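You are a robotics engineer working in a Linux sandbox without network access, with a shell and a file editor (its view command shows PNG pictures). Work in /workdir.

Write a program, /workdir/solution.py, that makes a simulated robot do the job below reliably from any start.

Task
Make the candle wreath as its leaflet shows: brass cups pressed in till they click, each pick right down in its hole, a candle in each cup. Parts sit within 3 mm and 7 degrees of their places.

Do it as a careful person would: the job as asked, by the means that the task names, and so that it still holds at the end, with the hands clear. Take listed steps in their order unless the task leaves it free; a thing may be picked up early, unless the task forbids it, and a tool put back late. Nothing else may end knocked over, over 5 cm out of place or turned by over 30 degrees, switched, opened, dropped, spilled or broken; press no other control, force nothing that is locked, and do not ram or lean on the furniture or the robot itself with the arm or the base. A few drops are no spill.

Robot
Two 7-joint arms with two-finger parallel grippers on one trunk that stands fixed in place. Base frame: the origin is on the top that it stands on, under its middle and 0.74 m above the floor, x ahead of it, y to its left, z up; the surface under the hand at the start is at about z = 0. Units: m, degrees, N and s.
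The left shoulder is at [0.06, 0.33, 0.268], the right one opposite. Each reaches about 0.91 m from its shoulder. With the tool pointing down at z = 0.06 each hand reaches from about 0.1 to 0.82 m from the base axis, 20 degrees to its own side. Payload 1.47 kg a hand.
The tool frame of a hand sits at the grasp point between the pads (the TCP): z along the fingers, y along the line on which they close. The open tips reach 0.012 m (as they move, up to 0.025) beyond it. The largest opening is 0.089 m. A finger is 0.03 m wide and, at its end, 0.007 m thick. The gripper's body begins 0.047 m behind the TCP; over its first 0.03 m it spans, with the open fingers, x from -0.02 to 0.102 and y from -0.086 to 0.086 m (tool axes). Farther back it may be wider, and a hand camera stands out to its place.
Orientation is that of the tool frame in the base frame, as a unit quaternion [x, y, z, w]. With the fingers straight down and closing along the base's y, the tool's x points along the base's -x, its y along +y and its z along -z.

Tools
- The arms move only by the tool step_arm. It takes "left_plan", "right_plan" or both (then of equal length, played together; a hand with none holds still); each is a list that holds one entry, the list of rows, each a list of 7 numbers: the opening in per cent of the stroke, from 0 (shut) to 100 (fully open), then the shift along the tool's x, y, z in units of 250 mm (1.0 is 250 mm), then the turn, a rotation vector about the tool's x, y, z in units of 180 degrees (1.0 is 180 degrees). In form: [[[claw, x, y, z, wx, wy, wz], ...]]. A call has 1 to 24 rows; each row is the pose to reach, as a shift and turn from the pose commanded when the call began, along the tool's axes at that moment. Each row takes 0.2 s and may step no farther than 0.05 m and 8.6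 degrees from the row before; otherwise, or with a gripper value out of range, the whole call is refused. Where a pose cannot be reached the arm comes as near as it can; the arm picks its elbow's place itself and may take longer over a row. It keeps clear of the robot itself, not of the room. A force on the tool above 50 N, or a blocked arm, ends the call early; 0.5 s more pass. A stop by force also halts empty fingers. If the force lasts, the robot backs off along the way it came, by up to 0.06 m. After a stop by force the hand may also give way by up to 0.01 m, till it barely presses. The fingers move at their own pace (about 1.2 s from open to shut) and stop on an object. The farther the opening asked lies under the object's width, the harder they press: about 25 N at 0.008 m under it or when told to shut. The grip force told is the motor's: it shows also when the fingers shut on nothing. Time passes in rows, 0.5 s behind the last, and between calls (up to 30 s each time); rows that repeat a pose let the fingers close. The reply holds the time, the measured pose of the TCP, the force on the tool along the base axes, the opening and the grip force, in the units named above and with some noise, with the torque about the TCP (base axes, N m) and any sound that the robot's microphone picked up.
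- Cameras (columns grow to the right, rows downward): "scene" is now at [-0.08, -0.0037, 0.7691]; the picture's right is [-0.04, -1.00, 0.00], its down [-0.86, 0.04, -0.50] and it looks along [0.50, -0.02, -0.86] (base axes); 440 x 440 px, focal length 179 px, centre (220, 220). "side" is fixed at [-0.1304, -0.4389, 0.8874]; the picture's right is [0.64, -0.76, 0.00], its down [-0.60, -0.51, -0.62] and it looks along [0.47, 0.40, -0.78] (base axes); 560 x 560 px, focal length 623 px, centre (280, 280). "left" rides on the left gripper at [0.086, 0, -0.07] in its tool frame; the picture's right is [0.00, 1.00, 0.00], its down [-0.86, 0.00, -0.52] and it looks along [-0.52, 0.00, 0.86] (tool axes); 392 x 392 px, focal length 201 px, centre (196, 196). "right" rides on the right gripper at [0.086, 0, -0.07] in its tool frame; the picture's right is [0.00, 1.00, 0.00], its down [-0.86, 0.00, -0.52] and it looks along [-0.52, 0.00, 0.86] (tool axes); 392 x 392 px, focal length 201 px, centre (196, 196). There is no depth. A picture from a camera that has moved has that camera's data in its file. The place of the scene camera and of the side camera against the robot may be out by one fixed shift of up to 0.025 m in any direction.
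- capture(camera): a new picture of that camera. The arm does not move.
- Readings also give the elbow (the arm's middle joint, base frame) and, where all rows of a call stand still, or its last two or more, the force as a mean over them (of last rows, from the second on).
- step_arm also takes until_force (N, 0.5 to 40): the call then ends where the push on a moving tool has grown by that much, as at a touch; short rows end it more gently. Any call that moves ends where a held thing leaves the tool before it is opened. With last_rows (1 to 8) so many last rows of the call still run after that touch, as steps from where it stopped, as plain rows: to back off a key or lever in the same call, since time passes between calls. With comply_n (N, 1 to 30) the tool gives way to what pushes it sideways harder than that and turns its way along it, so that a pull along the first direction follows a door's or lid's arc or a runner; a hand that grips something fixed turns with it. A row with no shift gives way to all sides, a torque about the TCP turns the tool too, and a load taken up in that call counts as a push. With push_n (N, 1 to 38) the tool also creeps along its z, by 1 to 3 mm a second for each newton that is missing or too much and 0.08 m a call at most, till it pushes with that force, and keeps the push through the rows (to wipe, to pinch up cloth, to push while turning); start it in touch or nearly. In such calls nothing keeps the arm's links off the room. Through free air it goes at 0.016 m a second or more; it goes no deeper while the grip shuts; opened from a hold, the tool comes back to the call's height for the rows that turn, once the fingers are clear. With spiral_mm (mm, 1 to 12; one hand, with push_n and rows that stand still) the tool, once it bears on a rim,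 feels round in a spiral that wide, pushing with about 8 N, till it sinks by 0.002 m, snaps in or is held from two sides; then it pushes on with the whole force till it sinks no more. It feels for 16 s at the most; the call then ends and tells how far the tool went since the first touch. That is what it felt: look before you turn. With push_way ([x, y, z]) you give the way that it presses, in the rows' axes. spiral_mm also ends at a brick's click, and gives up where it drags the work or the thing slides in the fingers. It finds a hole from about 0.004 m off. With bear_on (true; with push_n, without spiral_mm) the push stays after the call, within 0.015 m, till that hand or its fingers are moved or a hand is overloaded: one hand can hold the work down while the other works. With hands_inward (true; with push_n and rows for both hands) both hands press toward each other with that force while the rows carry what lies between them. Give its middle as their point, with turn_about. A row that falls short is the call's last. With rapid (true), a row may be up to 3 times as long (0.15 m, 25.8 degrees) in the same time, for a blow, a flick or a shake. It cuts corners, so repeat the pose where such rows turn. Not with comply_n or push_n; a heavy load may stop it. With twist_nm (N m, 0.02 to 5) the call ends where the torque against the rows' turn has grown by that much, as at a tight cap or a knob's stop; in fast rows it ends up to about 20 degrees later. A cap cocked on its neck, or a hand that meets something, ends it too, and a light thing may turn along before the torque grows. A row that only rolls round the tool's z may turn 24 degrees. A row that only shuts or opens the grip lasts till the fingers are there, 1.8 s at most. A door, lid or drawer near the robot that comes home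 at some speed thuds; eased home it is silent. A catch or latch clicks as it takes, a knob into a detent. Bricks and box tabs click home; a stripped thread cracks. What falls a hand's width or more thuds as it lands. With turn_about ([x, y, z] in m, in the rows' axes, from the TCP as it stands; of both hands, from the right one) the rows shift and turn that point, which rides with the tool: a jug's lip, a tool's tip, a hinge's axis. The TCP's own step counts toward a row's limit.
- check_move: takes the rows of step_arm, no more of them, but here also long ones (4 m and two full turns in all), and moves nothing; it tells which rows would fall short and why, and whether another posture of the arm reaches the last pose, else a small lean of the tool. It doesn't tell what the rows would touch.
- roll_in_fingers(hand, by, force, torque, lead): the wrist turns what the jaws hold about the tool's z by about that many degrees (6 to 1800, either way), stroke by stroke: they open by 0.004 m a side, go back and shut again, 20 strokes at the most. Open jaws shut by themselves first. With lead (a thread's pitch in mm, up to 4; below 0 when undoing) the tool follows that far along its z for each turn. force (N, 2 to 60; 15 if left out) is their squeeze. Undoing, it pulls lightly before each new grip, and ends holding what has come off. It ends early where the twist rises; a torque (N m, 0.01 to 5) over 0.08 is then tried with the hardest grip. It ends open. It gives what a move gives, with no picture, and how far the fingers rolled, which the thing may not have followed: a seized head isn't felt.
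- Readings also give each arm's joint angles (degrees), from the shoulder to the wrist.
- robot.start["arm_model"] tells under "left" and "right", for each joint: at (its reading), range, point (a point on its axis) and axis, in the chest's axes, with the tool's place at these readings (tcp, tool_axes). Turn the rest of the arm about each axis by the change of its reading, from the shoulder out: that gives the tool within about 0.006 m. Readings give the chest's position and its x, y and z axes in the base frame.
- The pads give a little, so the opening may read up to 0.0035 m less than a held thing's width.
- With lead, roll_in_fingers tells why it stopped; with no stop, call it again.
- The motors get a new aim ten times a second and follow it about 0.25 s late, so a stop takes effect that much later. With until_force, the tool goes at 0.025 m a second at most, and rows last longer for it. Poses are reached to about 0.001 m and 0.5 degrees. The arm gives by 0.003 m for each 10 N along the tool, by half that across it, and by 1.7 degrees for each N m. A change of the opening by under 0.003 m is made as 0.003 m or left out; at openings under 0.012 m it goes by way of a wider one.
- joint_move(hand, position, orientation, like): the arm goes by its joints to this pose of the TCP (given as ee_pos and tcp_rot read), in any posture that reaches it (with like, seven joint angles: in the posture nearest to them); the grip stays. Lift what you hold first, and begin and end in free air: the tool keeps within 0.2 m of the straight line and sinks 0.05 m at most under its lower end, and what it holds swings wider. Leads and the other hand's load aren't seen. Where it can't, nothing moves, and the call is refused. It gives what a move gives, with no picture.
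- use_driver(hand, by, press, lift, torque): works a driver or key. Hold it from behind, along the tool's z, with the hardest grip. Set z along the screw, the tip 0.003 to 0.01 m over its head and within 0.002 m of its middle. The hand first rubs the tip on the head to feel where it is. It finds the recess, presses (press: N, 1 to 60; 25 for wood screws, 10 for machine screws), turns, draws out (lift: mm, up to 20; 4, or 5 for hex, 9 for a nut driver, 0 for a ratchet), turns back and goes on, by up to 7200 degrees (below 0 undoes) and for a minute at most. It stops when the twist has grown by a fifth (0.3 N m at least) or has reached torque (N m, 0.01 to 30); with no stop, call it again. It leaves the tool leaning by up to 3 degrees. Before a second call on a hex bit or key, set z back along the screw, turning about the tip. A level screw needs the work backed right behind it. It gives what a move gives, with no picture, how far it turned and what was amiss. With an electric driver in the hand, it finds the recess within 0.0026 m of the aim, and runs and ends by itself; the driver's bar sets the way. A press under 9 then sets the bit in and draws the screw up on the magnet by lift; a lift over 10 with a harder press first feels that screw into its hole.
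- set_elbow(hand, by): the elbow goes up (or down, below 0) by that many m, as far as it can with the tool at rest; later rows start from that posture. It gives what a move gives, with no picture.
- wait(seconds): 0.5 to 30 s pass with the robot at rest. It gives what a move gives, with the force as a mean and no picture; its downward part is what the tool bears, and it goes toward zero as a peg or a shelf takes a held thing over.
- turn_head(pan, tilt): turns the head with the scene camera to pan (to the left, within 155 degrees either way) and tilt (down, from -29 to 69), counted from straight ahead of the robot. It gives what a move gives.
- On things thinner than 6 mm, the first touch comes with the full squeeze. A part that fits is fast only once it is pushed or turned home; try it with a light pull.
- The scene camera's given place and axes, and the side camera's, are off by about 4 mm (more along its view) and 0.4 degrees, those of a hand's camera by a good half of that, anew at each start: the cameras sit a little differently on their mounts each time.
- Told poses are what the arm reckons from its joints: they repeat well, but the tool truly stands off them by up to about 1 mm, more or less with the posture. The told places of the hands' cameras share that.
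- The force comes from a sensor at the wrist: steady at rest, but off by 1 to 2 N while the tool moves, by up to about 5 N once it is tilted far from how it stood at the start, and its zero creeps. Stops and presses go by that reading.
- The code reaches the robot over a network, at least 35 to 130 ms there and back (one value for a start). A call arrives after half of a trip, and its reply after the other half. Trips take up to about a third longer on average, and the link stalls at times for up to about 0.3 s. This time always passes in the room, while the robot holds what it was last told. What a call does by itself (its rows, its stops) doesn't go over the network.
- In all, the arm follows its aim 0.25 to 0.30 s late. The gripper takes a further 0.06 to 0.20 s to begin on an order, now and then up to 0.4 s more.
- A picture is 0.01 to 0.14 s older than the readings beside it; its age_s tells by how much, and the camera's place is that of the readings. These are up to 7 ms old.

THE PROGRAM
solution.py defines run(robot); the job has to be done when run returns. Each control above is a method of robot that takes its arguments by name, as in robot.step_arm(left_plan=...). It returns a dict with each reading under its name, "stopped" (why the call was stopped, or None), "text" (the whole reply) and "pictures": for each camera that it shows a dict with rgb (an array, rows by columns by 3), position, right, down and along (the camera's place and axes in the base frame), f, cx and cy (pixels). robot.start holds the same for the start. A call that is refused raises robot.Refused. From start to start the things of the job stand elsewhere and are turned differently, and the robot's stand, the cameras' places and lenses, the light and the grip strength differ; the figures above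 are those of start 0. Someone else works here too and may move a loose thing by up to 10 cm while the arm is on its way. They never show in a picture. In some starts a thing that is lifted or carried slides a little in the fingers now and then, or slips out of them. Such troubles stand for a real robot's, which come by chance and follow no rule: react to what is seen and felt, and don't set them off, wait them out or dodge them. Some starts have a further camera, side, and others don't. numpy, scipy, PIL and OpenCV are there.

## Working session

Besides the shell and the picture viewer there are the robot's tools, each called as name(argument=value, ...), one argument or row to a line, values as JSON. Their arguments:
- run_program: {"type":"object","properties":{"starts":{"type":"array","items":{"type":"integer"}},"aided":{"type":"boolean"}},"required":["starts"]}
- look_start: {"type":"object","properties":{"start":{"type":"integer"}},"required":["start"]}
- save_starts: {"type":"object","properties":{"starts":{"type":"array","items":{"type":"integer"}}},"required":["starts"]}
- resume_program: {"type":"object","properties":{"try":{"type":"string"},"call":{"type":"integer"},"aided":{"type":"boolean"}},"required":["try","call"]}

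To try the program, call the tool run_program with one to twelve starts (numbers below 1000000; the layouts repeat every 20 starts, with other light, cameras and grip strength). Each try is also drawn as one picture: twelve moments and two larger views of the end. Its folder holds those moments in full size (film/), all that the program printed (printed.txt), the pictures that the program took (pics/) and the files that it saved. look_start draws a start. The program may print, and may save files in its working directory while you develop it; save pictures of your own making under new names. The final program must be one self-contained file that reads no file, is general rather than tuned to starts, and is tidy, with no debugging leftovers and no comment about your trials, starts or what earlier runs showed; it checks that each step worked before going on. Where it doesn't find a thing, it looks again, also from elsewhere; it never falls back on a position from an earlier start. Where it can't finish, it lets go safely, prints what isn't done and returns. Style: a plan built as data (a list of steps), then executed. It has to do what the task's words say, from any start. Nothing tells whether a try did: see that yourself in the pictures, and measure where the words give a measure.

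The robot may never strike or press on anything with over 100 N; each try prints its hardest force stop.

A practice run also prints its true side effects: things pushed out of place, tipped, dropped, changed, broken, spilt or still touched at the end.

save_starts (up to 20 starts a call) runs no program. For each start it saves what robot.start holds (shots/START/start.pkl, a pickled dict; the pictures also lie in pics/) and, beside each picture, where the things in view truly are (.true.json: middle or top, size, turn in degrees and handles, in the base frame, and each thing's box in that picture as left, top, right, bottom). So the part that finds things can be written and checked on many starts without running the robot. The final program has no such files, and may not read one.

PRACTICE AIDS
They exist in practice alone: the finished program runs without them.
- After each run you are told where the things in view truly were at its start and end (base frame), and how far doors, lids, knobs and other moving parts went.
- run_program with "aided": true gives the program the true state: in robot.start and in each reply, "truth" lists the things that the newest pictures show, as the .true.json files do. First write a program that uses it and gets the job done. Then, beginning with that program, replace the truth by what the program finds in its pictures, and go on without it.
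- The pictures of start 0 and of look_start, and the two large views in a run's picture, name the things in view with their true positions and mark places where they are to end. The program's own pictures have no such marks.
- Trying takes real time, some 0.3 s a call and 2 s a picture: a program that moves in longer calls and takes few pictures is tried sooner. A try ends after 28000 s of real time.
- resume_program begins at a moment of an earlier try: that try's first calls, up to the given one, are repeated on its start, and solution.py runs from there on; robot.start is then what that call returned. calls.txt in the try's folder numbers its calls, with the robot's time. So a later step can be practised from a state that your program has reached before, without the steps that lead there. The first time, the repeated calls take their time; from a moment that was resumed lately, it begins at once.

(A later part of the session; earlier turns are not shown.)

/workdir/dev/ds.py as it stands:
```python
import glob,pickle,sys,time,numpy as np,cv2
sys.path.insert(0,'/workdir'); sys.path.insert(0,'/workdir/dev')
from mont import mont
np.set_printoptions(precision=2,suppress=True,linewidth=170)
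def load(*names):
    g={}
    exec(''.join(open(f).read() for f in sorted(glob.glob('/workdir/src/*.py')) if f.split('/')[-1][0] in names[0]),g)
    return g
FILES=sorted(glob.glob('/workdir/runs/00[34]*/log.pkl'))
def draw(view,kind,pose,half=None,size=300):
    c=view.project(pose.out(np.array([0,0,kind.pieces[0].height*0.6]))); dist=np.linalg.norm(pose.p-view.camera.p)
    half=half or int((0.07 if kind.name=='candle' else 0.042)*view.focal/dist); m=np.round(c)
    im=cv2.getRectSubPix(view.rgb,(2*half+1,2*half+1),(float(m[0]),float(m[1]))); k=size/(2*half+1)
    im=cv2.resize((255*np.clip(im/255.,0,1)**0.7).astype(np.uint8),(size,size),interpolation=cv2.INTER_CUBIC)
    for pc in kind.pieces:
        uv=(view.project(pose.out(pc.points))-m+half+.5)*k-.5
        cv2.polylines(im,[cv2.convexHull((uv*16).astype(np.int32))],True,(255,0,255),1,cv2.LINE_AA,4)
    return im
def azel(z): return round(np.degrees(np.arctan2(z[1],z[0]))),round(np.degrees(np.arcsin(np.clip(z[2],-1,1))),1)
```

```bash
cd /workdir; cat dev/note.py; cat dev/ex8.py; cat dev/st.py; ls runs/013_start27
```

```text
# ---- development log
import time as _time, os as _os
_S = {'n': 0, 'ims': []}
def _mm(v): return '(' + ' '.join('%.1f' % x for x in np.array(v) * 1e3) + ')'
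def _ae(z): return 'az%d el%.1f' % (np.degrees(np.arctan2(z[1], z[0])), np.degrees(np.arcsin(np.clip(z[2], -1, 1))))
def _draw(view, kind, pose, tag, size=200):
    c = view.project(pose.out(np.array([0, 0, kind.pieces[0].height * 0.6]))); dist = norm(pose.p - view.camera.p)
    half = int((0.06 if kind.name == 'candle' else 0.042) * view.focal / dist); m = np.round(c)
    im = cv2.getRectSubPix(view.rgb, (2 * half + 1, 2 * half + 1), (float(m[0]), float(m[1]))); k = size / (2 * half + 1)
    im = cv2.resize((255 * np.clip(im / 255., 0, 1) ** 0.7).astype(np.uint8), (size, size), interpolation=cv2.INTER_CUBIC)
    for pc in kind.pieces:
        uv = (view.project(pose.out(pc.points)) - m + half + .5) * k - .5
        cv2.polylines(im, [cv2.convexHull((uv * 16).astype(np.int32))], True, (255, 0, 255), 1, cv2.LINE_AA, 4)
    cv2.putText(im, '%s %s' % (_S.get('step', ''), tag), (2, 12), 0, 0.45, (255, 0, 0)); _S['ims'].append(im)
def _truth(part):
    T = [t for t in _S.get('truth') or [] if t['name'].split()[-2:][0] in part.kind.name or part.kind.name in t['name']]
    if not T: return ''
    c = part.pose.out(UP * {'candle': 0.046, 'sunflower pick': 0.011}.get(part.kind.name, 0.0168))
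    t = min(T, key=lambda t: norm(np.array(t['centre']) - c))
    return ' TRUE-est %s tilt %s' % (_mm(np.array(t['centre']) - c), t.get('tilt'))
def _save():
    ims = _S['ims']
    for n in range(0, len(ims), 40):
        b = ims[n:n + 40]; b = b + [b[0] * 0] * (-len(b) % 8)
        cv2.imwrite('fits%d.png' % (n // 40), np.vstack([np.hstack(b[i:i + 8]) for i in range(0, len(b), 8)])[..., ::-1])
class _Spy:
    def __init__(s, r): s._r = r
    def __getattr__(s, k):
        f = getattr(s._r, k)
        if k in ('start', 'Refused'): return f
        def g(**kw):
            _S['n'] += 1
            if k == 'joint_move': _mv('jump %s to %s like %s' % (kw['hand'], _mm(kw['position']), np.round(kw['like']).astype(int)), kw['orientation'] and np.round(kw['orientation'], 4).tolist())
            try: r = f(**kw)
            except Exception as e: _mv('   refused', e); _S['n'] -= 1; raise
            if k == 'joint_move': _mv('   got', _mm(r[kw['hand'] + '_ee_pos']), np.round(r[kw['hand'] + '_joint angles']).astype(int), r.get('stopped') or '')
            _S['t'] = r.get('t', _S.get('t')); _S['last'] = r if 't' in r and k != 'capture' else _S.get('last')
            if k == 'capture': _S['truth'] = r.get('truth'); _S.setdefault('truths', []).append(r.get('truth'))
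            if r.get('heard') or (r.get('stopped') and kw.get('until_force', 99) > 5.5 and 'spiral_mm' not in kw): LOG('   !', k, kw.get('until_force'), 'heard', r.get('heard'), 'stopped', str(r.get('stopped'))[:110])
            return r
        return g
def LOG(*a):
    with open('log.txt', 'a') as f: print('[%d %.0f]' % (_S['n'], _S.get('t') or 0), *a, file=f)
def _mv(*a):
    with open('moves.txt', 'a') as f: print('[%d %.0f]' % (_S['n'], _S.get('t') or 0), *a, file=f)
def _dump(tag):
    import pickle
    job = _S.get('job')
    if not job or not job.scene: return
    sc = job.scene; pz = lambda p: p and (p.p, p.R); ix = lambda p: sc.parts.index(p) if p in sc.parts else None
    d = dict(tag=tag, call=_S['n'], step=_S.get('step'), start={k: v for k, v in job.robot.start.items() if k != 'pictures'}, bench=pz(sc.bench), ring=pz(sc.ring),
             parts=[(p.kind.name, pz(p.pose), p.state) for p in sc.parts], done={PLAN.index(s): ix(p) for s, p in job.done.items()}, in_work=ix(job.in_work),
             arms=[dict(camera_error=a.camera_error, white=a.white, aim=pz(a.aim), tool=pz(a.tool), hold=pz(a.hold), jaws=a.jaws, opening=a.opening, joints=a.joints, part=ix(a.part), width=getattr(a, 'width', 0)) for a in job.arms])
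    with open('states.pkl', 'ab') as f: pickle.dump(d, f)
class _Stop(BaseException): pass
def NOTE(what, *a):
    if what == 'step' and PLAN.index(a[0]) >= _S.get('until', 99): raise _Stop()
    if what == 'attempt': return _dump('attempt')
    job = _S.get('job'); B = job.scene.bench if job and job.scene else None
    F = lambda arm: _S['last'][arm.name + '_ft_force']
    if what == 'start': _S['job'] = a[0]
    elif what == 'step': _S['step'] = PLAN.index(a[0]); LOG('== step', _S['step'], a[0].kind.name, a[0].hole)
    elif what == 'examine':
        LOG('examine', a[0].name, _mm(B.into(a[1].p)), _ae(a[1].z), '%.2f %.2f' % a[2], _truth(Part(a[0], a[1])))
        for v in a[3]: _draw(v, a[0], a[1], 'examine')
        if _S.get('keep'):
            import pickle
            pz = lambda p: (p.p, p.R)
            with open('exam.pkl', 'ab') as f: pickle.dump(dict(call=_S['n'], kind=a[0].name, pose=pz(a[1]), q=tuple(a[2]), point=a[4], truth=_S.get('truths', [])[-3:], bench=pz(B), ring=pz(job.scene.ring),
                parts=[(p.kind.name, pz(p.pose), p.state) for p in job.scene.parts], views=[dict(rgb=v.rgb.round().astype(np.uint8), told=pz(v.told), camera=pz(v.camera), focal=v.focal, middle=v.middle, white=v.white, hand=[(pz(b.pose), b.half) for b in v.hand]) for v in a[3]]), f)
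    elif what in ('pick', 'check'):
        LOG(what, a[0].state, _mm(B.into(a[1].p)), 'moved', _mm(a[1].p - a[0].pose.p), '%.2f %.2f' % a[2], _truth(Part(a[0].kind, a[1]))); _draw(a[3], a[0].kind, a[1], what)
    elif what == 'grip': LOG('grip', a[0].name, 'opening', a[0].opening, 'skew %.0f lean %.0f' % (angle_between(-a[0].tool.z, a[1].pose.z), angle_between(-a[0].tool.z, UP)), 'depth %.1f' % ((fingertip(a[0].opening) - a[0].tool.into(a[1].pose.out(UP * min(a[1].kind.grips, key=lambda g: abs(g.width - a[0].opening) * 10 + abs(a[0].tool.into(a[1].pose.out(UP * g.height))[0])).height))[2]) * 1e3), 'F', F(a[0]))
    elif what == 'hand':
        LOG('hand', 'moved', _mm(a[0].tool.R.T @ (a[2].out(UP * a[1].kind.pieces[0].height) - a[1].centre)), 'tilt %.1f' % angle_between(a[2].z, a[1].pose.z), '%.2f %.2f' % a[3], 'op', a[0].opening, _truth(Part(a[1].kind, a[2]))); _draw(a[4], a[1].kind, a[2], what)
    elif what == 'seat': LOG('seat', None if a[2] is None else _mm((a[2] - a[1].p)[:2]))
    elif what in ('touch', 'press', 'wiggle', 'spiral_mm'): LOG(what, 'at', _mm(a[0].tool.p - a[1].p), 'F', F(a[0]), bool(_S['last']['stopped']))
    elif what == 'lay': LOG('lay', _mm(B.into(a[1].pose.p)), _ae(a[1].pose.z), 'off %.1f' % ((a[0].tool.p - a[2].p)[2] * 1e3), 'lean %.0f' % angle_between(-a[0].tool.z, UP), 'F', F(a[0]))
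    elif what == 'end': LOG('end', len(job.done))
    elif what == 'inspect':
        M = [match(a[1].kind, a[1].pose, [Patch(v, job.scene, a[1])]) for v in a[2]]; LOG('inspect', a[0].kind.name, a[0].hole, ' '.join('%.2f/%.2f' % m for m in M))
    elif what == 'trouble':
        if not isinstance(a[0], Setback):
            import traceback; LOG('EXCEPTION', traceback.format_exc())
    elif what == 'stem': LOG('stem %.2f %.2f' % a[0])
    else: LOG(what, *a)
_run = run
_print = print
def print(*a, **k):
    if 'file' not in k: LOG('PRINT', *a); _dump(str(a[0]))
    if 'file' in k or not _S.get('quiet'): _print(*a, **k)
def run(robot):
    try: _run(_Spy(robot))
    except _Stop: pass
    except Exception:
        import traceback; LOG(traceback.format_exc()); raise
    finally: _save()
# harness: let parts fall at random places of their way; force shallow grasps; spoil the hold
_S['keep']=True; _S['drops']={}; _S['quiet']=True
_travel=Job.travel
def _rng(self): return _S.setdefault('rng',np.random.default_rng(int(self.robot.start['left_ee_pos'][0]*1e4+self.robot.start['right_ee_pos'][1]*1e6)%2**31+SEED))
def _drop(self,arm,goal):
    rng=_rng(self); part=arm.part; key=_S.get('step')
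    if part and key not in _S['drops'] and norm((goal.p-arm.tool.p)[:2])>0.06:
        _S['drops'][key]=rng.random()<PDROP[part.kind.name.split()[0]]
        if _S['drops'][key]:
            route=self.planner.route(arm,goal); qs=[arm.joints]+[q for _,q in route]
            n=int(np.argmax([norm(b-a) for a,b in zip(qs,qs[1:])]))
            for pose,q in route[:n]: arm.jump(pose,q)
            f=np.clip(rng.uniform(-0.1,1.05),0,1); q=qs[n]+f*(qs[n+1]-qs[n]); arm.jump(arm.chain(q)[0],q)
            LOG('DROP',part.kind.name,'f %.2f'%f,_mm(self.scene.bench.into(part.centre)))
            arm.part=None; part.state='fallen'; arm.set_jaws(arm.width+0.008); arm.set_jaws(0)
            raise Setback('dropped on purpose')
    _travel(self,arm,goal)
Job.travel=_drop
_g2l=Planner.grasp_to_lay
def _shallow(self,arm,part):
    rng=_rng(_S['job']); k=part.kind; old=k.grips
    if rng.random()<PSHALLOW:
        k.grips=[Grip(g.height,g.width,g.depths[-1-int(rng.random()<0.3):][:1]) for g in old[:1]]
        g=next(self.grasps(arm,part,False),None); k.grips=old
        if g and self.laying(arm,part,g.tool.inverse()@part.pose,g.width): LOG('SHALLOW'); return g
    return _g2l(self,arm,part)
Planner.grasp_to_lay=_shallow
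_line_up=Job.line_up
def _spoil(self,arm,step):
    rng=_rng(self); tool=_line_up(self,arm,step)
    if rng.random()<PSPOIL:
        d=turn('z',rng.uniform(0,360))@(rng.uniform(0.003,0.007),0,0); LOG('SPOIL',_mm(d)); tool=tool.shifted(d)
    return tool
Job.line_up=_spoil
SEED=1; PSHALLOW=0.3; PSPOIL=0.08; PDROP=dict(brass=0.4,boxwood=0.3,eucalyptus=0.3,sunflower=0.6,pompom=0.5,candle=0.5); TRIES=8
from ds import *
globals().update(G:=load('abcdefg'))
class Rb: Refused=KeyError
def states(run):
    out=[]; f=open(f'/workdir/runs/{run}/states.pkl','rb')
    while True:
        try: out.append(pickle.load(f))
        except EOFError: return out
def restore(d,robot=None):
    r=robot or Rb(); r.start=d['start']; job=Job(r); pz=lambda x: x and Pose(*x); K={k.name:k for k in KINDS}
    job.scene=sc=Scene(pz(d['bench'])); sc.ring=pz(d['ring']); job.planner=Planner(sc,job.arms)
    sc.parts=[Part(K[n],pz(p),s) for n,p,s in d['parts']]; job.done={PLAN[s]:sc.parts[i] for s,i in d['done'].items()}
    job.in_work=None if d['in_work'] is None else sc.parts[d['in_work']]
    for a,x in zip(job.arms,d['arms']):
        for k,v in x.items(): setattr(a,k,pz(v) if k in('aim','tool','hold') else (None if v is None else sc.parts[v]) if k=='part' else v)
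    return job
def desc(g,part): return g and 'skew %.0f lean %.0f roll %.0f w %.0f play %.0f'%(angle_between(-g.tool.z,part.pose.z),angle_between(-g.tool.z,UP),np.degrees(np.arcsin(g.tool.R[2,1])),g.width*1e3,(g.opening-g.width)*500)
calls.txt
exam.pkl
film
film.png
fits0.png
fits1.png
fits2.png
fits3.png
fits4.png
log.txt
moves.txt
pics
printed.txt
solution.py
states.pkl
```

```bash
cd /workdir; for s in 20 22 27 29 31 32 34 36 37 39; do echo "== $s"; grep -cE "DROP" runs/013_start$s/log.txt;  grep -E "PRINT|EXCEPTION" runs/013_start$s/log.txt | cut -c1-140 | sed 's/^[ 0-9.]*//' | sort | uniq -c | sort -rn | head -20; done
```

```text
== 20
12
      1 [949 1759] PRINT Setback: dropped on purpose.
      1 [872 1622] PRINT Setback: dropped on purpose.
      1 [789 1464] PRINT Setback: dropped on purpose.
      1 [720 1324] PRINT Setback: dropped on purpose.
      1 [69 117] PRINT Setback: dropped on purpose.
      1 [662 1217] PRINT Setback: dropped on purpose.
      1 [555 1020] PRINT Setback: dropped on purpose.
      1 [481 885] PRINT Setback: dropped on purpose.
      1 [376 674] PRINT Setback: the brass cup didn't find its hole.
      1 [272 492] PRINT Setback: dropped on purpose.
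      1 [151 269] PRINT Setback: dropped on purpose.
      1 [1043 1925] PRINT Setback: dropped on purpose.
      1 [1008 1867] PRINT Setback: dropped on purpose.
== 22
8
      1 [812 1527] PRINT Setback: dropped on purpose.
      1 [753 1413] PRINT Setback: dropped on purpose.
      1 [716 1349] PRINT Setback: dropped on purpose.
      1 [650 1221] PRINT Setback: the pompom pick doesn't sit right.
      1 [538 1016] PRINT Setback: dropped on purpose.
      1 [503 947] PRINT Setback: the sunflower pick doesn't sit right.
      1 [434 812] PRINT Setback: dropped on purpose.
      1 [394 742] PRINT Setback: dropped on purpose.
      1 [336 634] PRINT Setback: dropped on purpose.
      1 [259 490] PRINT Setback: dropped on purpose.
== 27
9
      1 [919 1791] PRINT Setback: the sunflower pick didn't find its hole.
      1 [781 1534] PRINT Setback: the sunflower pick left the fingers.
      1 [765 1500] PRINT Setback: the sunflower pick doesn't sit right.
      1 [709 1393] PRINT Setback: the sunflower pick didn't find its hole.
      1 [586 1162] PRINT Setback: dropped on purpose.
      1 [522 1037] PRINT Setback: dropped on purpose.
      1 [446 892] PRINT Setback: dropped on purpose.
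      1 [386 775] PRINT Setback: there is no way to take the boxwood pick.
      1 [378 754] PRINT Setback: there is no way to take the boxwood pick.
      1 [371 733] PRINT Setback: there is no way to take the boxwood pick.
      1 [363 712] PRINT Setback: there is no way to take the boxwood pick.
      1 [356 693] PRINT Setback: there is no way to take the boxwood pick.
      1 [348 673] PRINT Setback: there is no way to take the boxwood pick.
      1 [341 654] PRINT Setback: there is no way to take the boxwood pick.
      1 [333 636] PRINT Setback: there is no way to take the boxwood pick.
      1 [279 524] PRINT Setback: there is no way to take the boxwood pick.
      1 [272 505] PRINT Setback: there is no way to take the boxwood pick.
      1 [264 485] PRINT Setback: there is no way to take the boxwood pick.
      1 [253 470] PRINT Setback: dropped on purpose.
      1 [214 401] PRINT Setback: dropped on purpose.
== 29
5
      1 [596 1108] PRINT Setback: the fingers didn't close on the candle.
      1 [557 1041] PRINT Setback: dropped on purpose.
      1 [485 907] PRINT Setback: dropped on purpose.
      1 [424 796] PRINT Setback: dropped on purpose.
      1 [303 573] PRINT Setback: dropped on purpose.
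      1 [200 376] PRINT Setback: dropped on purpose.
== 31
11
      1 [935 1616] PRINT Setback: no eucalyptus pick is in sight.
      1 [89 147] PRINT Setback: dropped on purpose.
      1 [867 1513] PRINT Setback: no eucalyptus pick is in sight.
      1 [799 1408] PRINT Setback: no eucalyptus pick is in sight.
      1 [731 1301] PRINT Setback: no eucalyptus pick is in sight.
      1 [68 113] PRINT Setback: the brass cup left the fingers.
      1 [663 1194] PRINT Setback: no eucalyptus pick is in sight.
      1 [538 1000] PRINT Setback: dropped on purpose.
      1 [429 789] PRINT Setback: the fingers met something on their way to the eucalyptus pick.
      1 [413 761] PRINT Setback: dropped on purpose.
      1 [357 655] PRINT Setback: dropped on purpose.
      1 [237 433] PRINT Setback: the fingers met something on their way to the boxwood pick.
      1 [222 405] PRINT Setback: dropped on purpose.
      1 [2071 3576] PRINT Not done: the eucalyptus pick at hole 13.
      1 [1992 3456] PRINT Setback: dropped on purpose.
      1 [1898 3304] PRINT Setback: dropped on purpose.
      1 [1736 3011] PRINT Setback: dropped on purpose.
      1 [1639 2843] PRINT Setback: the pompom pick doesn't sit right.
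      1 [1476 2570] PRINT Setback: dropped on purpose.
      1 [1344 2325] PRINT Setback: the sunflower pick doesn't sit right.
== 32
8
      1 [88 149] PRINT Setback: the fingers met something on their way to the brass cup.
      1 [781 1472] PRINT Setback: dropped on purpose.
      1 [73 124] PRINT Setback: dropped on purpose.
      1 [705 1331] PRINT Setback: the pompom pick doesn't sit right.
      1 [631 1192] PRINT Setback: dropped on purpose.
      1 [553 1039] PRINT Setback: dropped on purpose.
      1 [480 898] PRINT Setback: dropped on purpose.
      1 [401 748] PRINT Setback: dropped on purpose.
      1 [233 442] PRINT Setback: dropped on purpose.
      1 [194 370] PRINT Setback: dropped on purpose.
== 34
7
      1 [756 1368] PRINT Not done: the candle at hole 14.
      1 [754 1356] PRINT Setback: there is no way to take the candle.
      1 [745 1340] PRINT Setback: there is no way to take the candle.
      1 [737 1324] PRINT Setback: there is no way to take the candle.
      1 [728 1308] PRINT Setback: there is no way to take the candle.
      1 [720 1292] PRINT Setback: there is no way to take the candle.
      1 [711 1276] PRINT Setback: there is no way to take the candle.
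      1 [702 1260] PRINT Setback: there is no way to take the candle.
      1 [687 1239] PRINT Setback: dropped on purpose.
      1 [653 1184] PRINT Setback: dropped on purpose.
      1 [484 864] PRINT Setback: dropped on purpose.
      1 [426 764] PRINT Setback: dropped on purpose.
      1 [368 660] PRINT Setback: dropped on purpose.
      1 [270 485] PRINT Setback: dropped on purpose.
      1 [151 266] PRINT Setback: dropped on purpose.
      1 [133 237] PRINT Setback: the fingers met something on their way to the brass cup.
== 36
9
      1 [803 1534] PRINT Setback: dropped on purpose.
      1 [735 1417] PRINT Setback: dropped on purpose.
      1 [698 1354] PRINT Setback: dropped on purpose.
      1 [620 1198] PRINT Setback: the sunflower pick doesn't sit right.
      1 [572 1103] PRINT Setback: the sunflower pick doesn't sit right.
      1 [54 96] PRINT Setback: dropped on purpose.
      1 [515 989] PRINT Setback: the sunflower pick doesn't sit right.
      1 [438 844] PRINT Setback: dropped on purpose.
      1 [348 670] PRINT Setback: dropped on purpose.
      1 [227 436] PRINT Setback: dropped on purpose.
      1 [189 360] PRINT Setback: dropped on purpose.
      1 [149 278] PRINT Setback: the fingers met something on their way to the brass cup.
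      1 [134 246] PRINT Setback: the fingers met something on their way to the brass cup.
      1 [117 214] PRINT Setback: dropped on purpose.
== 37
14
      1 [935 1673] PRINT Not done: the eucalyptus pick at hole 13.
      1 [908 1629] PRINT Setback: dropped on purpose.
      1 [858 1547] PRINT Setback: dropped on purpose.
      1 [823 1490] PRINT Setback: dropped on purpose.
      1 [77 126] PRINT Setback: dropped on purpose.
      1 [760 1376] PRINT Setback: dropped on purpose.
      1 [704 1272] PRINT Setback: dropped on purpose.
      1 [669 1205] PRINT Setback: the sunflower pick doesn't sit right.
      1 [620 1110] PRINT Setback: dropped on purpose.
      1 [584 1039] PRINT Setback: there is no way to take the eucalyptus pick.
      1 [575 1022] PRINT Setback: there is no way to take the eucalyptus pick.
      1 [565 1003] PRINT Setback: there is no way to take the eucalyptus pick.
      1 [556 985] PRINT Setback: there is no way to take the eucalyptus pick.
      1 [545 964] PRINT Setback: there is no way to take the eucalyptus pick.
      1 [536 946] PRINT Setback: there is no way to take the eucalyptus pick.
      1 [525 925] PRINT Setback: there is no way to take the eucalyptus pick.
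      1 [509 904] PRINT Setback: dropped on purpose.
      1 [435 766] PRINT Setback: dropped on purpose.
      1 [393 691] PRINT Setback: dropped on purpose.
      1 [317 559] PRINT Setback: dropped on purpose.
== 39
5
      1 [74 128] PRINT Setback: dropped on purpose.
      1 [526 982] PRINT Setback: dropped on purpose.
      1 [476 891] PRINT Setback: dropped on purpose.
      1 [418 785] PRINT Setback: dropped on purpose.
      1 [323 601] PRINT Setback: dropped on purpose.
      1 [151 275] PRINT Setback: the brass cup left the fingers.
```

```bash
cd /workdir; for s in 22 27 31 32 36 37; do echo "== $s"; grep -B9 -A3 "sit right" runs/013_start$s/log.txt | cut -c1-170; done | head -220
```

```text
== 22
[482 908] touch at (0.3 -0.7 0.7) F [0.0, -0.2, 0.1] True
[485 912] check loose (110.7 -4.7 33.4) moved (-0.0 0.0 1.4) 0.93 0.65  TRUE-est (-0.2 -0.7 -1.4) tilt 0
[485 912] == step 13 sunflower pick 8
[490 920] pick loose (-26.7 -505.6 7.0) moved (0.3 0.5 -0.1) 0.96 0.94  TRUE-est (-0.9 -0.7 0.9) tilt 71
[493 926] grip right opening 0.0376 skew 36 lean 32 depth 8.1 F [-0.4, -0.2, 0.1]
[498 934] hand moved (0.4 0.1 0.9) tilt 0.3 0.95 0.81 op 0.0376  TRUE-est (0.1 2.1 -1.1) tilt 3
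[498 934] seat None
[500 943] touch at (-0.3 1.7 0.5) F [-1.7, 2.0, 0.7] True
[503 947] check loose (-111.5 -3.5 22.8) moved (-0.2 1.2 -9.2) 0.75 0.63  TRUE-est (0.0 3.2 9.2) tilt 0
[503 947] PRINT Setback: the sunflower pick doesn't sit right.
[503 947] == step 13 sunflower pick 8
[510 957] examine sunflower pick (-111.5 -0.1 32.7) az-99 el89.0 0.90 0.75  TRUE-est (0.1 0.0 -0.7) tilt 0
[515 973] pick racked (-111.7 -0.2 32.7) moved (-0.1 0.5 0.0) 0.92 0.71  TRUE-est (0.2 -0.1 -0.7) tilt 0
--
[634 1191] touch at (2.9 8.0 19.7) F [-0.9, -1.2, 0.1] True
[635 1195] wiggle at (3.9 6.8 19.1) F [-1.5, -2.1, 5.5] False
[638 1198] touch at (0.2 9.8 19.0) F [0.5, -0.2, 0.0] True
[639 1202] wiggle at (1.4 8.3 17.4) F [0.2, 0.5, 6.6] False
[642 1205] touch at (-4.9 8.2 17.2) F [0.6, -0.2, -0.1] True
[643 1209] wiggle at (-2.9 7.7 13.6) F [3.2, 0.2, 6.0] False
[646 1213] touch at (-8.5 4.6 12.6) F [0.7, -0.2, -0.4] True
[647 1217] wiggle at (-7.7 3.8 8.2) F [2.5, -0.1, 5.5] False
[650 1221] check loose (1.8 -113.5 26.3) moved (-0.2 1.3 -5.7) 0.72 0.44  TRUE-est (-14.3 -0.8 3.9) tilt 71
[650 1221] PRINT Setback: the pompom pick doesn't sit right.
[650 1221] == step 15 pompom pick 12
[661 1242] examine pompom pick (-27.1 -117.0 40.6) az8 el19.1 0.77 0.59  TRUE-est (-1.2 0.4 0.9) tilt 71
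[661 1242] stem 0.79 0.89
== 27
[749 1470] touch at (-2.8 2.0 18.5) F [0.6, 0.5, -0.3] True
[750 1474] wiggle at (-1.8 3.6 16.8) F [0.1, 1.5, 6.1] False
[753 1477] touch at (-4.8 -1.6 16.6) F [0.7, 0.4, -0.2] True
[754 1481] wiggle at (-4.1 0.2 14.7) F [-0.2, 1.2, 6.7] False
[757 1484] touch at (-2.7 -5.8 14.4) F [0.7, 0.3, -0.6] True
[758 1488] wiggle at (-2.1 -3.3 11.4) F [0.4, 2.6, 5.6] False
[761 1492] touch at (1.1 -4.8 10.7) F [0.5, 0.9, -0.1] True
[762 1496] wiggle at (1.4 -2.9 8.1) F [0.2, 4.4, 4.2] False
[765 1500] check loose (-111.7 -0.9 22.6) moved (-0.7 0.0 -9.4) 0.22 0.66  TRUE-est (-9.9 -9.6 11.4) tilt 71
[765 1500] PRINT Setback: the sunflower pick doesn't sit right.
[765 1500] == step 13 sunflower pick 8
[772 1511] examine sunflower pick (-117.8 -18.9 39.9) az108 el19.6 0.82 0.92  TRUE-est (-0.6 -1.4 1.4) tilt 71
[772 1511] stem 0.67 0.93
== 31
[1193 2054] check loose (110.4 1.6 33.6) moved (0.0 0.0 1.6) 0.92 0.64  TRUE-est (1.0 -0.7 -1.6) tilt 0
[1193 2054] == step 13 sunflower pick 8
[1198 2062] pick loose (-28.8 -523.5 6.5) moved (0.1 -0.0 -0.0) 0.96 0.93  TRUE-est (-0.3 -1.0 1.5) tilt 71
[1201 2068] grip right opening 0.0376 skew 42 lean 26 depth 8.1 F [-1.1, 0.4, -0.3]
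[1205 2074] hand moved (1.1 0.7 -2.0) tilt 0.2 0.96 0.90 op 0.0376  TRUE-est (-0.1 -0.1 -2.5) tilt 3
[1205 2074] seat None
[1207 2080] touch at (0.2 -0.6 18.6) F [-1.1, 0.5, -0.4] True
[1208 2084] wiggle at (0.9 -1.2 2.4) F [-1.2, -3.6, 6.4] False
[1211 2088] check loose (-111.5 0.6 21.0) moved (0.2 -1.0 -11.0) 0.74 0.63  TRUE-est (-0.2 -2.1 11.0) tilt 0
[1211 2088] PRINT Setback: the sunflower pick doesn't sit right.
[1211 2088] == step 13 sunflower pick 8
[1221 2106] examine sunflower pick (-111.7 -0.3 33.7) az129 el89.9 0.90 0.71  TRUE-est (0.1 -1.2 -1.7) tilt 0
[1300 2243] pick racked (-110.7 -2.3 33.7) moved (1.0 -2.1 0.0) 0.85 0.62  TRUE-est (-1.0 0.9 -1.7) tilt 0
--
[1328 2294] touch at (-2.4 -4.8 16.6) F [-1.0, 0.4, 0.0] True
[1329 2298] wiggle at (-2.0 -3.2 15.7) F [-2.2, 0.7, 7.9] False
[1332 2301] touch at (1.7 -5.3 15.6) F [-1.1, -0.2, -0.1] True
[1333 2305] wiggle at (1.6 -2.6 13.8) F [-2.5, 1.1, 7.4] False
[1336 2308] touch at (8.2 -2.6 13.5) F [-1.2, 0.1, 0.0] True
[1337 2312] wiggle at (8.3 -0.3 11.3) F [-2.0, 2.0, 6.8] False
[1340 2316] touch at (6.1 1.4 9.9) F [-1.4, 0.0, 0.5] True
[1341 2320] wiggle at (7.0 3.8 5.0) F [-1.6, 2.2, 5.4] False
[1344 2325] check loose (-110.7 -2.4 11.4) moved (0.1 -0.1 -20.6) 0.06 0.65  TRUE-est (9.1 -17.1 22.6) tilt 72
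[1344 2325] PRINT Setback: the sunflower pick doesn't sit right.
[1344 2325] == step 13 sunflower pick 8
[1352 2336] examine sunflower pick (-96.4 -28.0 39.5) az121 el21.8 0.70 0.65  TRUE-est (0.1 -0.1 1.4) tilt 72
[1352 2336] stem 0.64 0.91
--
[1623 2813] touch at (-0.6 -2.1 16.2) F [-0.7, -0.2, -0.7] True
[1624 2817] wiggle at (1.3 -3.3 15.2) F [0.9, -0.1, 4.6] False
[1627 2820] touch at (6.0 0.8 15.0) F [-0.2, -0.3, -0.3] True
[1628 2824] wiggle at (8.6 -0.3 13.8) F [0.3, -0.7, 6.2] False
[1631 2828] touch at (4.8 5.3 13.9) F [-0.4, -0.1, -0.5] True
[1632 2832] wiggle at (6.8 4.0 12.3) F [1.1, 0.0, 7.0] False
[1635 2835] touch at (1.4 8.2 12.1) F [-0.6, 0.2, -0.7] True
[1636 2839] wiggle at (4.7 7.2 9.2) F [1.7, -1.1, 6.8] False
[1639 2843] check loose (-0.7 112.1 24.4) moved (0.2 0.8 -7.6) 0.58 0.56  TRUE-est (-7.1 14.5 5.8) tilt 70
[1639 2843] PRINT Setback: the pompom pick doesn't sit right.
[1639 2843] == step 14 pompom pick 4
[1646 2854] examine pompom pick (-22.0 131.3 41.5) az-15 el18.6 0.82 0.78  TRUE-est (-1.2 -0.5 0.1) tilt 70
[1646 2854] stem 0.83 0.87
== 32
[688 1298] pick loose (-29.6 -490.7 7.3) moved (0.4 0.0 0.0) 0.91 0.93  TRUE-est (-2.5 0.3 0.8) tilt 71
[691 1304] grip right opening 0.0357 skew 36 lean 33 depth 7.4 F [0.9, -0.3, 0.2]
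[695 1310] hand moved (2.8 0.3 -4.0) tilt 0.1 0.96 0.74 op 0.0357  TRUE-est (-2.1 0.9 -7.6) tilt 1
[695 1310] seat None
[697 1315] touch at (0.1 -0.1 25.0) F [-0.3, -0.8, 1.7] True
[698 1319] wiggle at (0.7 0.2 24.6) F [0.7, -1.8, 6.5] False
[701 1323] touch at (4.5 -0.4 23.5) F [0.6, -1.2, 0.9] True
[702 1327] wiggle at (4.1 -0.7 7.0) F [-0.1, -5.0, 6.5] False
[705 1331] check loose (-1.3 -111.1 43.4) moved (0.1 -0.6 11.4) 0.86 0.51  TRUE-est (1.3 -0.1 -11.2) tilt 0
[705 1331] PRINT Setback: the pompom pick doesn't sit right.
[705 1331] == step 15 pompom pick 12
[712 1341] examine pompom pick (-24.7 -110.3 43.6) az-4 el37.2 0.84 0.73  TRUE-est (11.3 0.1 -4.7) tilt 0
[715 1346] pick racked (0.6 -111.9 31.3) moved (0.7 0.3 0.0) 0.84 0.70  TRUE-est (-0.6 0.7 0.9) tilt 0
== 36
[499 958] touch at (2.7 -1.6 17.1) F [-0.4, -0.1, 1.3] True
[500 962] wiggle at (3.3 -3.8 16.1) F [-2.0, -0.8, 7.2] False
[503 965] touch at (6.7 2.2 16.0) F [-0.2, -0.2, 1.5] True
[504 969] wiggle at (7.9 0.6 14.7) F [-1.2, -2.2, 6.6] False
[507 973] touch at (6.2 5.1 14.0) F [-0.4, -0.3, 0.7] True
[508 977] wiggle at (6.9 3.7 11.6) F [-0.8, -2.1, 6.3] False
[511 981] touch at (3.4 8.2 10.3) F [-0.6, -0.5, 0.9] True
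[512 985] wiggle at (4.0 5.7 7.7) F [-0.4, -4.5, 5.2] False
[515 989] check loose (-110.1 -2.1 27.4) moved (0.4 -0.2 -4.6) 0.13 0.64  TRUE-est (19.6 10.6 6.6) tilt 71
[515 989] PRINT Setback: the sunflower pick doesn't sit right.
[515 989] == step 13 sunflower pick 8
[524 1005] examine sunflower pick (-91.4 18.2 40.4) az-86 el22.3 0.81 0.92  TRUE-est (0.5 0.4 0.4) tilt 71
[524 1005] stem 0.64 0.98
--
[556 1072] touch at (-3.4 -3.1 17.2) F [-0.6, -0.2, -0.5] True
[557 1076] wiggle at (-2.0 -3.1 16.3) F [-1.5, -2.5, 6.8] False
[560 1079] touch at (0.9 -3.5 16.3) F [-0.9, -0.3, -0.2] True
[561 1083] wiggle at (2.2 -3.4 14.9) F [-1.3, -2.0, 5.9] False
[564 1087] touch at (6.7 -0.1 15.2) F [-0.3, -0.4, -0.4] True
[565 1091] wiggle at (7.6 -0.1 13.4) F [-1.0, -3.1, 5.7] False
[568 1094] touch at (6.1 4.6 13.6) F [-0.8, -0.3, -0.7] True
[569 1098] wiggle at (6.7 2.8 7.2) F [-0.8, -4.4, 4.4] False
[572 1103] check loose (-109.8 -2.0 14.4) moved (0.7 -0.1 -17.6) 0.18 0.53  TRUE-est (6.3 12.5 19.6) tilt 71
[572 1103] PRINT Setback: the sunflower pick doesn't sit right.
[572 1103] == step 13 sunflower pick 8
[579 1114] examine sunflower pick (-106.7 19.7 40.2) az-74 el20.3 0.70 0.79  TRUE-est (0.5 0.7 1.0) tilt 71
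[579 1114] stem 0.64 0.95
--
[604 1168] touch at (-2.8 3.0 17.4) F [-0.8, -0.2, -0.4] True
[605 1172] wiggle at (-2.2 3.6 17.3) F [-1.6, -0.5, 6.7] False
[608 1175] touch at (-4.8 -0.6 17.7) F [-0.5, -0.2, -0.5] True
[609 1179] wiggle at (-4.0 -0.0 17.0) F [-1.7, -0.7, 6.4] False
[612 1182] touch at (-2.9 -4.2 17.2) F [-0.9, -0.3, -0.7] True
[613 1186] wiggle at (-1.8 -3.4 17.0) F [-1.9, -0.4, 6.7] False
[616 1190] touch at (1.4 -4.3 17.2) F [-0.7, -0.4, -0.4] True
[617 1194] wiggle at (3.6 -2.6 4.0) F [1.4, 2.6, 3.7] False
[620 1198] check loose (-110.4 -1.9 30.6) moved (0.1 0.0 -1.4) 0.13 0.02  TRUE-est (0.9 1.4 1.4) tilt 0
[620 1198] PRINT Setback: the sunflower pick doesn't sit right.
[620 1198] == step 13 sunflower pick 8
[628 1212] examine sunflower pick (-110.1 1.4 32.8) az-103 el87.6 0.92 0.70  TRUE-est (0.8 -1.5 -0.8) tilt 0
[633 1227] pick racked (-110.1 -1.8 32.8) moved (0.4 -1.8 0.0) 0.92 0.65  TRUE-est (0.6 1.2 -0.8) tilt 0
== 37
[652 1167] == step 13 sunflower pick 8
[655 1176] pick loose (25.6 -472.0 7.1) moved (0.1 -0.4 -0.1) 0.94 0.92  TRUE-est (1.2 0.3 1.2) tilt 71
[658 1182] grip right opening 0.0376 skew 42 lean 28 depth 7.8 F [0.3, 0.7, 0.2]
[663 1191] hand moved (1.1 -0.1 -0.9) tilt 0.2 0.97 0.92 op 0.0376  TRUE-est (0.3 -1.1 -2.8) tilt 2
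[663 1191] seat None
[663 1191] SPOIL (-2.3 3.7 0.0)
[665 1197] touch at (0.7 0.5 19.9) F [0.7, 0.1, 0.6] True
[666 1201] wiggle at (2.0 0.1 2.2) F [2.7, -0.5, 6.4] False
[669 1205] check loose (-109.7 -1.0 39.8) moved (0.3 0.3 7.8) 0.94 0.64  TRUE-est (0.5 2.2 -7.8) tilt 0
[669 1205] PRINT Setback: the sunflower pick doesn't sit right.
[669 1205] == step 13 sunflower pick 8
[677 1218] examine sunflower pick (-109.8 2.8 32.7) az-101 el88.7 0.90 0.72  TRUE-est (0.7 -1.4 -0.7) tilt 0
[683 1233] pick racked (-110.3 0.1 32.7) moved (-0.3 -2.0 0.0) 0.92 0.65  TRUE-est (1.1 1.1 -0.7) tilt 0
```

```bash
cd /workdir; grep -n "" runs/013_start36/log.txt | sed -n '/step 12 sunflower/,/step 14/p' | cut -d: -f2- | cut -c1-170 | grep -v "^\[[0-9 ]*\]  *!" | head -120
```

```text
[427 826] == step 12 sunflower pick 0
[431 832] pick racked (35.3 -209.2 28.0) moved (0.3 0.8 -0.0) 0.92 0.96  TRUE-est (0.7 -0.7 0.0) tilt 0
[434 838] grip right opening 0.0384 skew 0 lean 0 depth 8.3 F [0.0, 0.6, -0.2]
[436 841] DROP sunflower pick f 0.01 (36.2 -207.5 145.6)
[438 844] PRINT Setback: dropped on purpose.
[438 844] == step 12 sunflower pick 0
[449 860] examine sunflower pick (34.8 -209.9 27.4) az-176 el88.4 0.91 0.97  TRUE-est (-0.5 -1.0 0.6) tilt 0
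[452 866] pick racked (33.7 -209.9 27.4) moved (-0.3 -0.0 0.0) 0.94 0.97  TRUE-est (0.4 -1.0 0.6) tilt 0
[455 872] grip right opening 0.0384 skew 0 lean 0 depth 8.0 F [-0.1, 0.5, 0.0]
[458 876] hand moved (0.3 -0.4 -0.9) tilt 1.4 0.91 0.83 op 0.0384  TRUE-est (1.3 -0.7 -1.0) tilt 1
[458 876] seat (-0.3 2.7)
[460 885] touch at (0.2 0.1 0.7) F [-0.1, 0.3, 0.4] True
[463 889] check loose (110.8 0.1 33.4) moved (-0.1 0.1 1.4) 0.92 0.64  TRUE-est (1.8 -1.2 -1.4) tilt 0
[463 889] == step 13 sunflower pick 8
[467 895] pick racked (36.1 209.2 28.0) moved (1.1 -0.8 -0.0) 0.90 0.97  TRUE-est (-0.0 0.9 0.0) tilt 0
[470 902] grip left opening 0.0384 skew 0 lean 0 depth 8.2 F [-0.4, 0.1, 1.5]
[473 908] hand moved (0.2 0.0 -0.6) tilt 0.9 0.91 0.89 op 0.0384  TRUE-est (-0.9 0.7 -0.6) tilt 2
[473 908] seat (0.7 -1.9)
[473 908] SPOIL (4.9 -3.8 0.0)
[475 914] touch at (-0.1 -0.5 18.6) F [-0.5, 0.1, 1.5] True
[476 918] wiggle at (0.7 -1.6 18.6) F [-0.3, -0.3, 6.0] False
[479 921] touch at (2.9 1.0 18.7) F [-0.5, 0.0, 1.3] True
[480 925] wiggle at (4.2 -0.4 18.5) F [-0.6, -0.3, 5.6] False
[483 928] touch at (1.2 5.1 18.4) F [-0.3, -0.1, 1.0] True
[484 932] wiggle at (2.0 3.4 18.2) F [-1.6, -0.5, 7.3] False
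[487 936] touch at (-2.7 5.5 18.4) F [-0.5, -0.4, 1.3] True
[488 940] wiggle at (-2.3 4.1 17.8) F [-1.4, -0.9, 6.1] False
[491 943] touch at (-4.3 1.4 17.9) F [0.1, -0.3, 1.5] True
[492 947] wiggle at (-4.0 0.1 17.3) F [-1.2, -1.3, 6.0] False
[495 950] touch at (-2.7 -2.2 17.1) F [-0.2, -0.3, 1.5] True
[496 954] wiggle at (-2.9 -3.3 16.7) F [-1.8, -1.4, 6.0] False
[499 958] touch at (2.7 -1.6 17.1) F [-0.4, -0.1, 1.3] True
[500 962] wiggle at (3.3 -3.8 16.1) F [-2.0, -0.8, 7.2] False
[503 965] touch at (6.7 2.2 16.0) F [-0.2, -0.2, 1.5] True
[504 969] wiggle at (7.9 0.6 14.7) F [-1.2, -2.2, 6.6] False
[507 973] touch at (6.2 5.1 14.0) F [-0.4, -0.3, 0.7] True
[508 977] wiggle at (6.9 3.7 11.6) F [-0.8, -2.1, 6.3] False
[511 981] touch at (3.4 8.2 10.3) F [-0.6, -0.5, 0.9] True
[512 985] wiggle at (4.0 5.7 7.7) F [-0.4, -4.5, 5.2] False
[515 989] check loose (-110.1 -2.1 27.4) moved (0.4 -0.2 -4.6) 0.13 0.64  TRUE-est (19.6 10.6 6.6) tilt 71
[515 989] PRINT Setback: the sunflower pick doesn't sit right.
[515 989] == step 13 sunflower pick 8
[524 1005] examine sunflower pick (-91.4 18.2 40.4) az-86 el22.3 0.81 0.92  TRUE-est (0.5 0.4 0.4) tilt 71
[524 1005] stem 0.64 0.98
[527 1016] pick loose (-91.5 18.2 40.5) moved (-0.0 -0.0 0.0) 0.88 0.58  TRUE-est (0.6 0.4 0.4) tilt 71
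[530 1022] grip right opening 0.0387 skew 42 lean 27 depth 7.9 F [-0.4, -0.2, -0.3]
[534 1031] hand moved (0.9 -0.4 1.6) tilt 1.9 0.92 0.93 op 0.0387  TRUE-est (0.6 3.3 -1.2) tilt 14
[534 1031] seat None
[536 1036] touch at (0.2 0.2 19.0) F [-0.8, 0.0, -0.4] True
[537 1040] wiggle at (1.0 0.1 18.4) F [-1.5, -2.1, 6.7] False
[540 1043] touch at (3.3 0.0 18.6) F [-0.8, -0.3, -1.0] True
[541 1048] wiggle at (4.3 -0.1 18.0) F [-1.6, -2.2, 6.4] False
[544 1051] touch at (0.7 3.8 18.4) F [-0.6, -0.2, -0.3] True
[545 1055] wiggle at (1.8 3.5 17.7) F [-1.9, -2.2, 6.5] False
[548 1058] touch at (-2.4 3.5 17.9) F [-0.6, -0.3, -0.3] True
[549 1062] wiggle at (-2.2 3.6 17.5) F [-1.2, -2.3, 6.4] False
[552 1065] touch at (-4.4 0.3 17.9) F [-0.7, -0.2, -0.6] True
[553 1069] wiggle at (-3.5 -0.6 16.9) F [-1.4, -2.4, 6.9] False
[556 1072] touch at (-3.4 -3.1 17.2) F [-0.6, -0.2, -0.5] True
[557 1076] wiggle at (-2.0 -3.1 16.3) F [-1.5, -2.5, 6.8] False
[560 1079] touch at (0.9 -3.5 16.3) F [-0.9, -0.3, -0.2] True
[561 1083] wiggle at (2.2 -3.4 14.9) F [-1.3, -2.0, 5.9] False
[564 1087] touch at (6.7 -0.1 15.2) F [-0.3, -0.4, -0.4] True
[565 1091] wiggle at (7.6 -0.1 13.4) F [-1.0, -3.1, 5.7] False
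[568 1094] touch at (6.1 4.6 13.6) F [-0.8, -0.3, -0.7] True
[569 1098] wiggle at (6.7 2.8 7.2) F [-0.8, -4.4, 4.4] False
[572 1103] check loose (-109.8 -2.0 14.4) moved (0.7 -0.1 -17.6) 0.18 0.53  TRUE-est (6.3 12.5 19.6) tilt 71
[572 1103] PRINT Setback: the sunflower pick doesn't sit right.
[572 1103] == step 13 sunflower pick 8
[579 1114] examine sunflower pick (-106.7 19.7 40.2) az-74 el20.3 0.70 0.79  TRUE-est (0.5 0.7 1.0) tilt 71
[579 1114] stem 0.64 0.95
[583 1128] pick loose (-106.8 20.1 40.1) moved (-0.1 0.4 -0.1) 0.79 0.42  TRUE-est (0.7 0.3 1.1) tilt 71
[586 1134] grip right opening 0.0381 skew 42 lean 34 depth 5.7 F [0.0, -0.3, 0.1]
[590 1141] hand moved (-2.2 0.1 -2.4) tilt 0.4 0.00 0.00 op 0.0375  TRUE-est (-0.6 2.4 -3.2) tilt 10
[590 1141] seat None
[592 1147] touch at (0.4 -0.3 17.8) F [-0.8, -0.1, -0.9] True
[593 1151] wiggle at (1.9 -0.0 17.6) F [-1.4, -2.3, 7.0] False
[596 1154] touch at (2.2 -0.4 17.5) F [-0.9, -0.2, -1.1] True
[597 1158] wiggle at (3.6 -0.1 17.5) F [-0.5, -1.6, 6.1] False
[600 1161] touch at (1.1 3.4 17.7) F [-0.8, -0.2, -0.8] True
[601 1165] wiggle at (2.0 4.2 17.5) F [-1.1, 0.1, 5.4] False
[604 1168] touch at (-2.8 3.0 17.4) F [-0.8, -0.2, -0.4] True
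[605 1172] wiggle at (-2.2 3.6 17.3) F [-1.6, -0.5, 6.7] False
[608 1175] touch at (-4.8 -0.6 17.7) F [-0.5, -0.2, -0.5] True
[609 1179] wiggle at (-4.0 -0.0 17.0) F [-1.7, -0.7, 6.4] False
[612 1182] touch at (-2.9 -4.2 17.2) F [-0.9, -0.3, -0.7] True
[613 1186] wiggle at (-1.8 -3.4 17.0) F [-1.9, -0.4, 6.7] False
[616 1190] touch at (1.4 -4.3 17.2) F [-0.7, -0.4, -0.4] True
[617 1194] wiggle at (3.6 -2.6 4.0) F [1.4, 2.6, 3.7] False
[620 1198] check loose (-110.4 -1.9 30.6) moved (0.1 0.0 -1.4) 0.13 0.02  TRUE-est (0.9 1.4 1.4) tilt 0
[620 1198] PRINT Setback: the sunflower pick doesn't sit right.
[620 1198] == step 13 sunflower pick 8
[628 1212] examine sunflower pick (-110.1 1.4 32.8) az-103 el87.6 0.92 0.70  TRUE-est (0.8 -1.5 -0.8) tilt 0
[633 1227] pick racked (-110.1 -1.8 32.8) moved (0.4 -1.8 0.0) 0.92 0.65  TRUE-est (0.6 1.2 -0.8) tilt 0
[636 1234] grip left opening 0.0381 skew 0 lean 0 depth 7.7 F [-0.3, -0.1, 1.2]
[639 1238] hand moved (0.3 -0.1 0.6) tilt 0.9 0.89 0.84 op 0.0381  TRUE-est (-0.1 1.3 -0.5) tilt 0
[639 1238] seat (-0.2 -0.2)
[641 1247] touch at (0.4 -0.2 0.1) F [-0.4, 0.3, 1.3] True
[644 1251] check loose (-110.6 -2.2 33.6) moved (0.1 -0.0 1.6) 0.92 0.65  TRUE-est (0.2 0.6 -1.6) tilt 0
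[644 1251] == step 14 pompom pick 4
```

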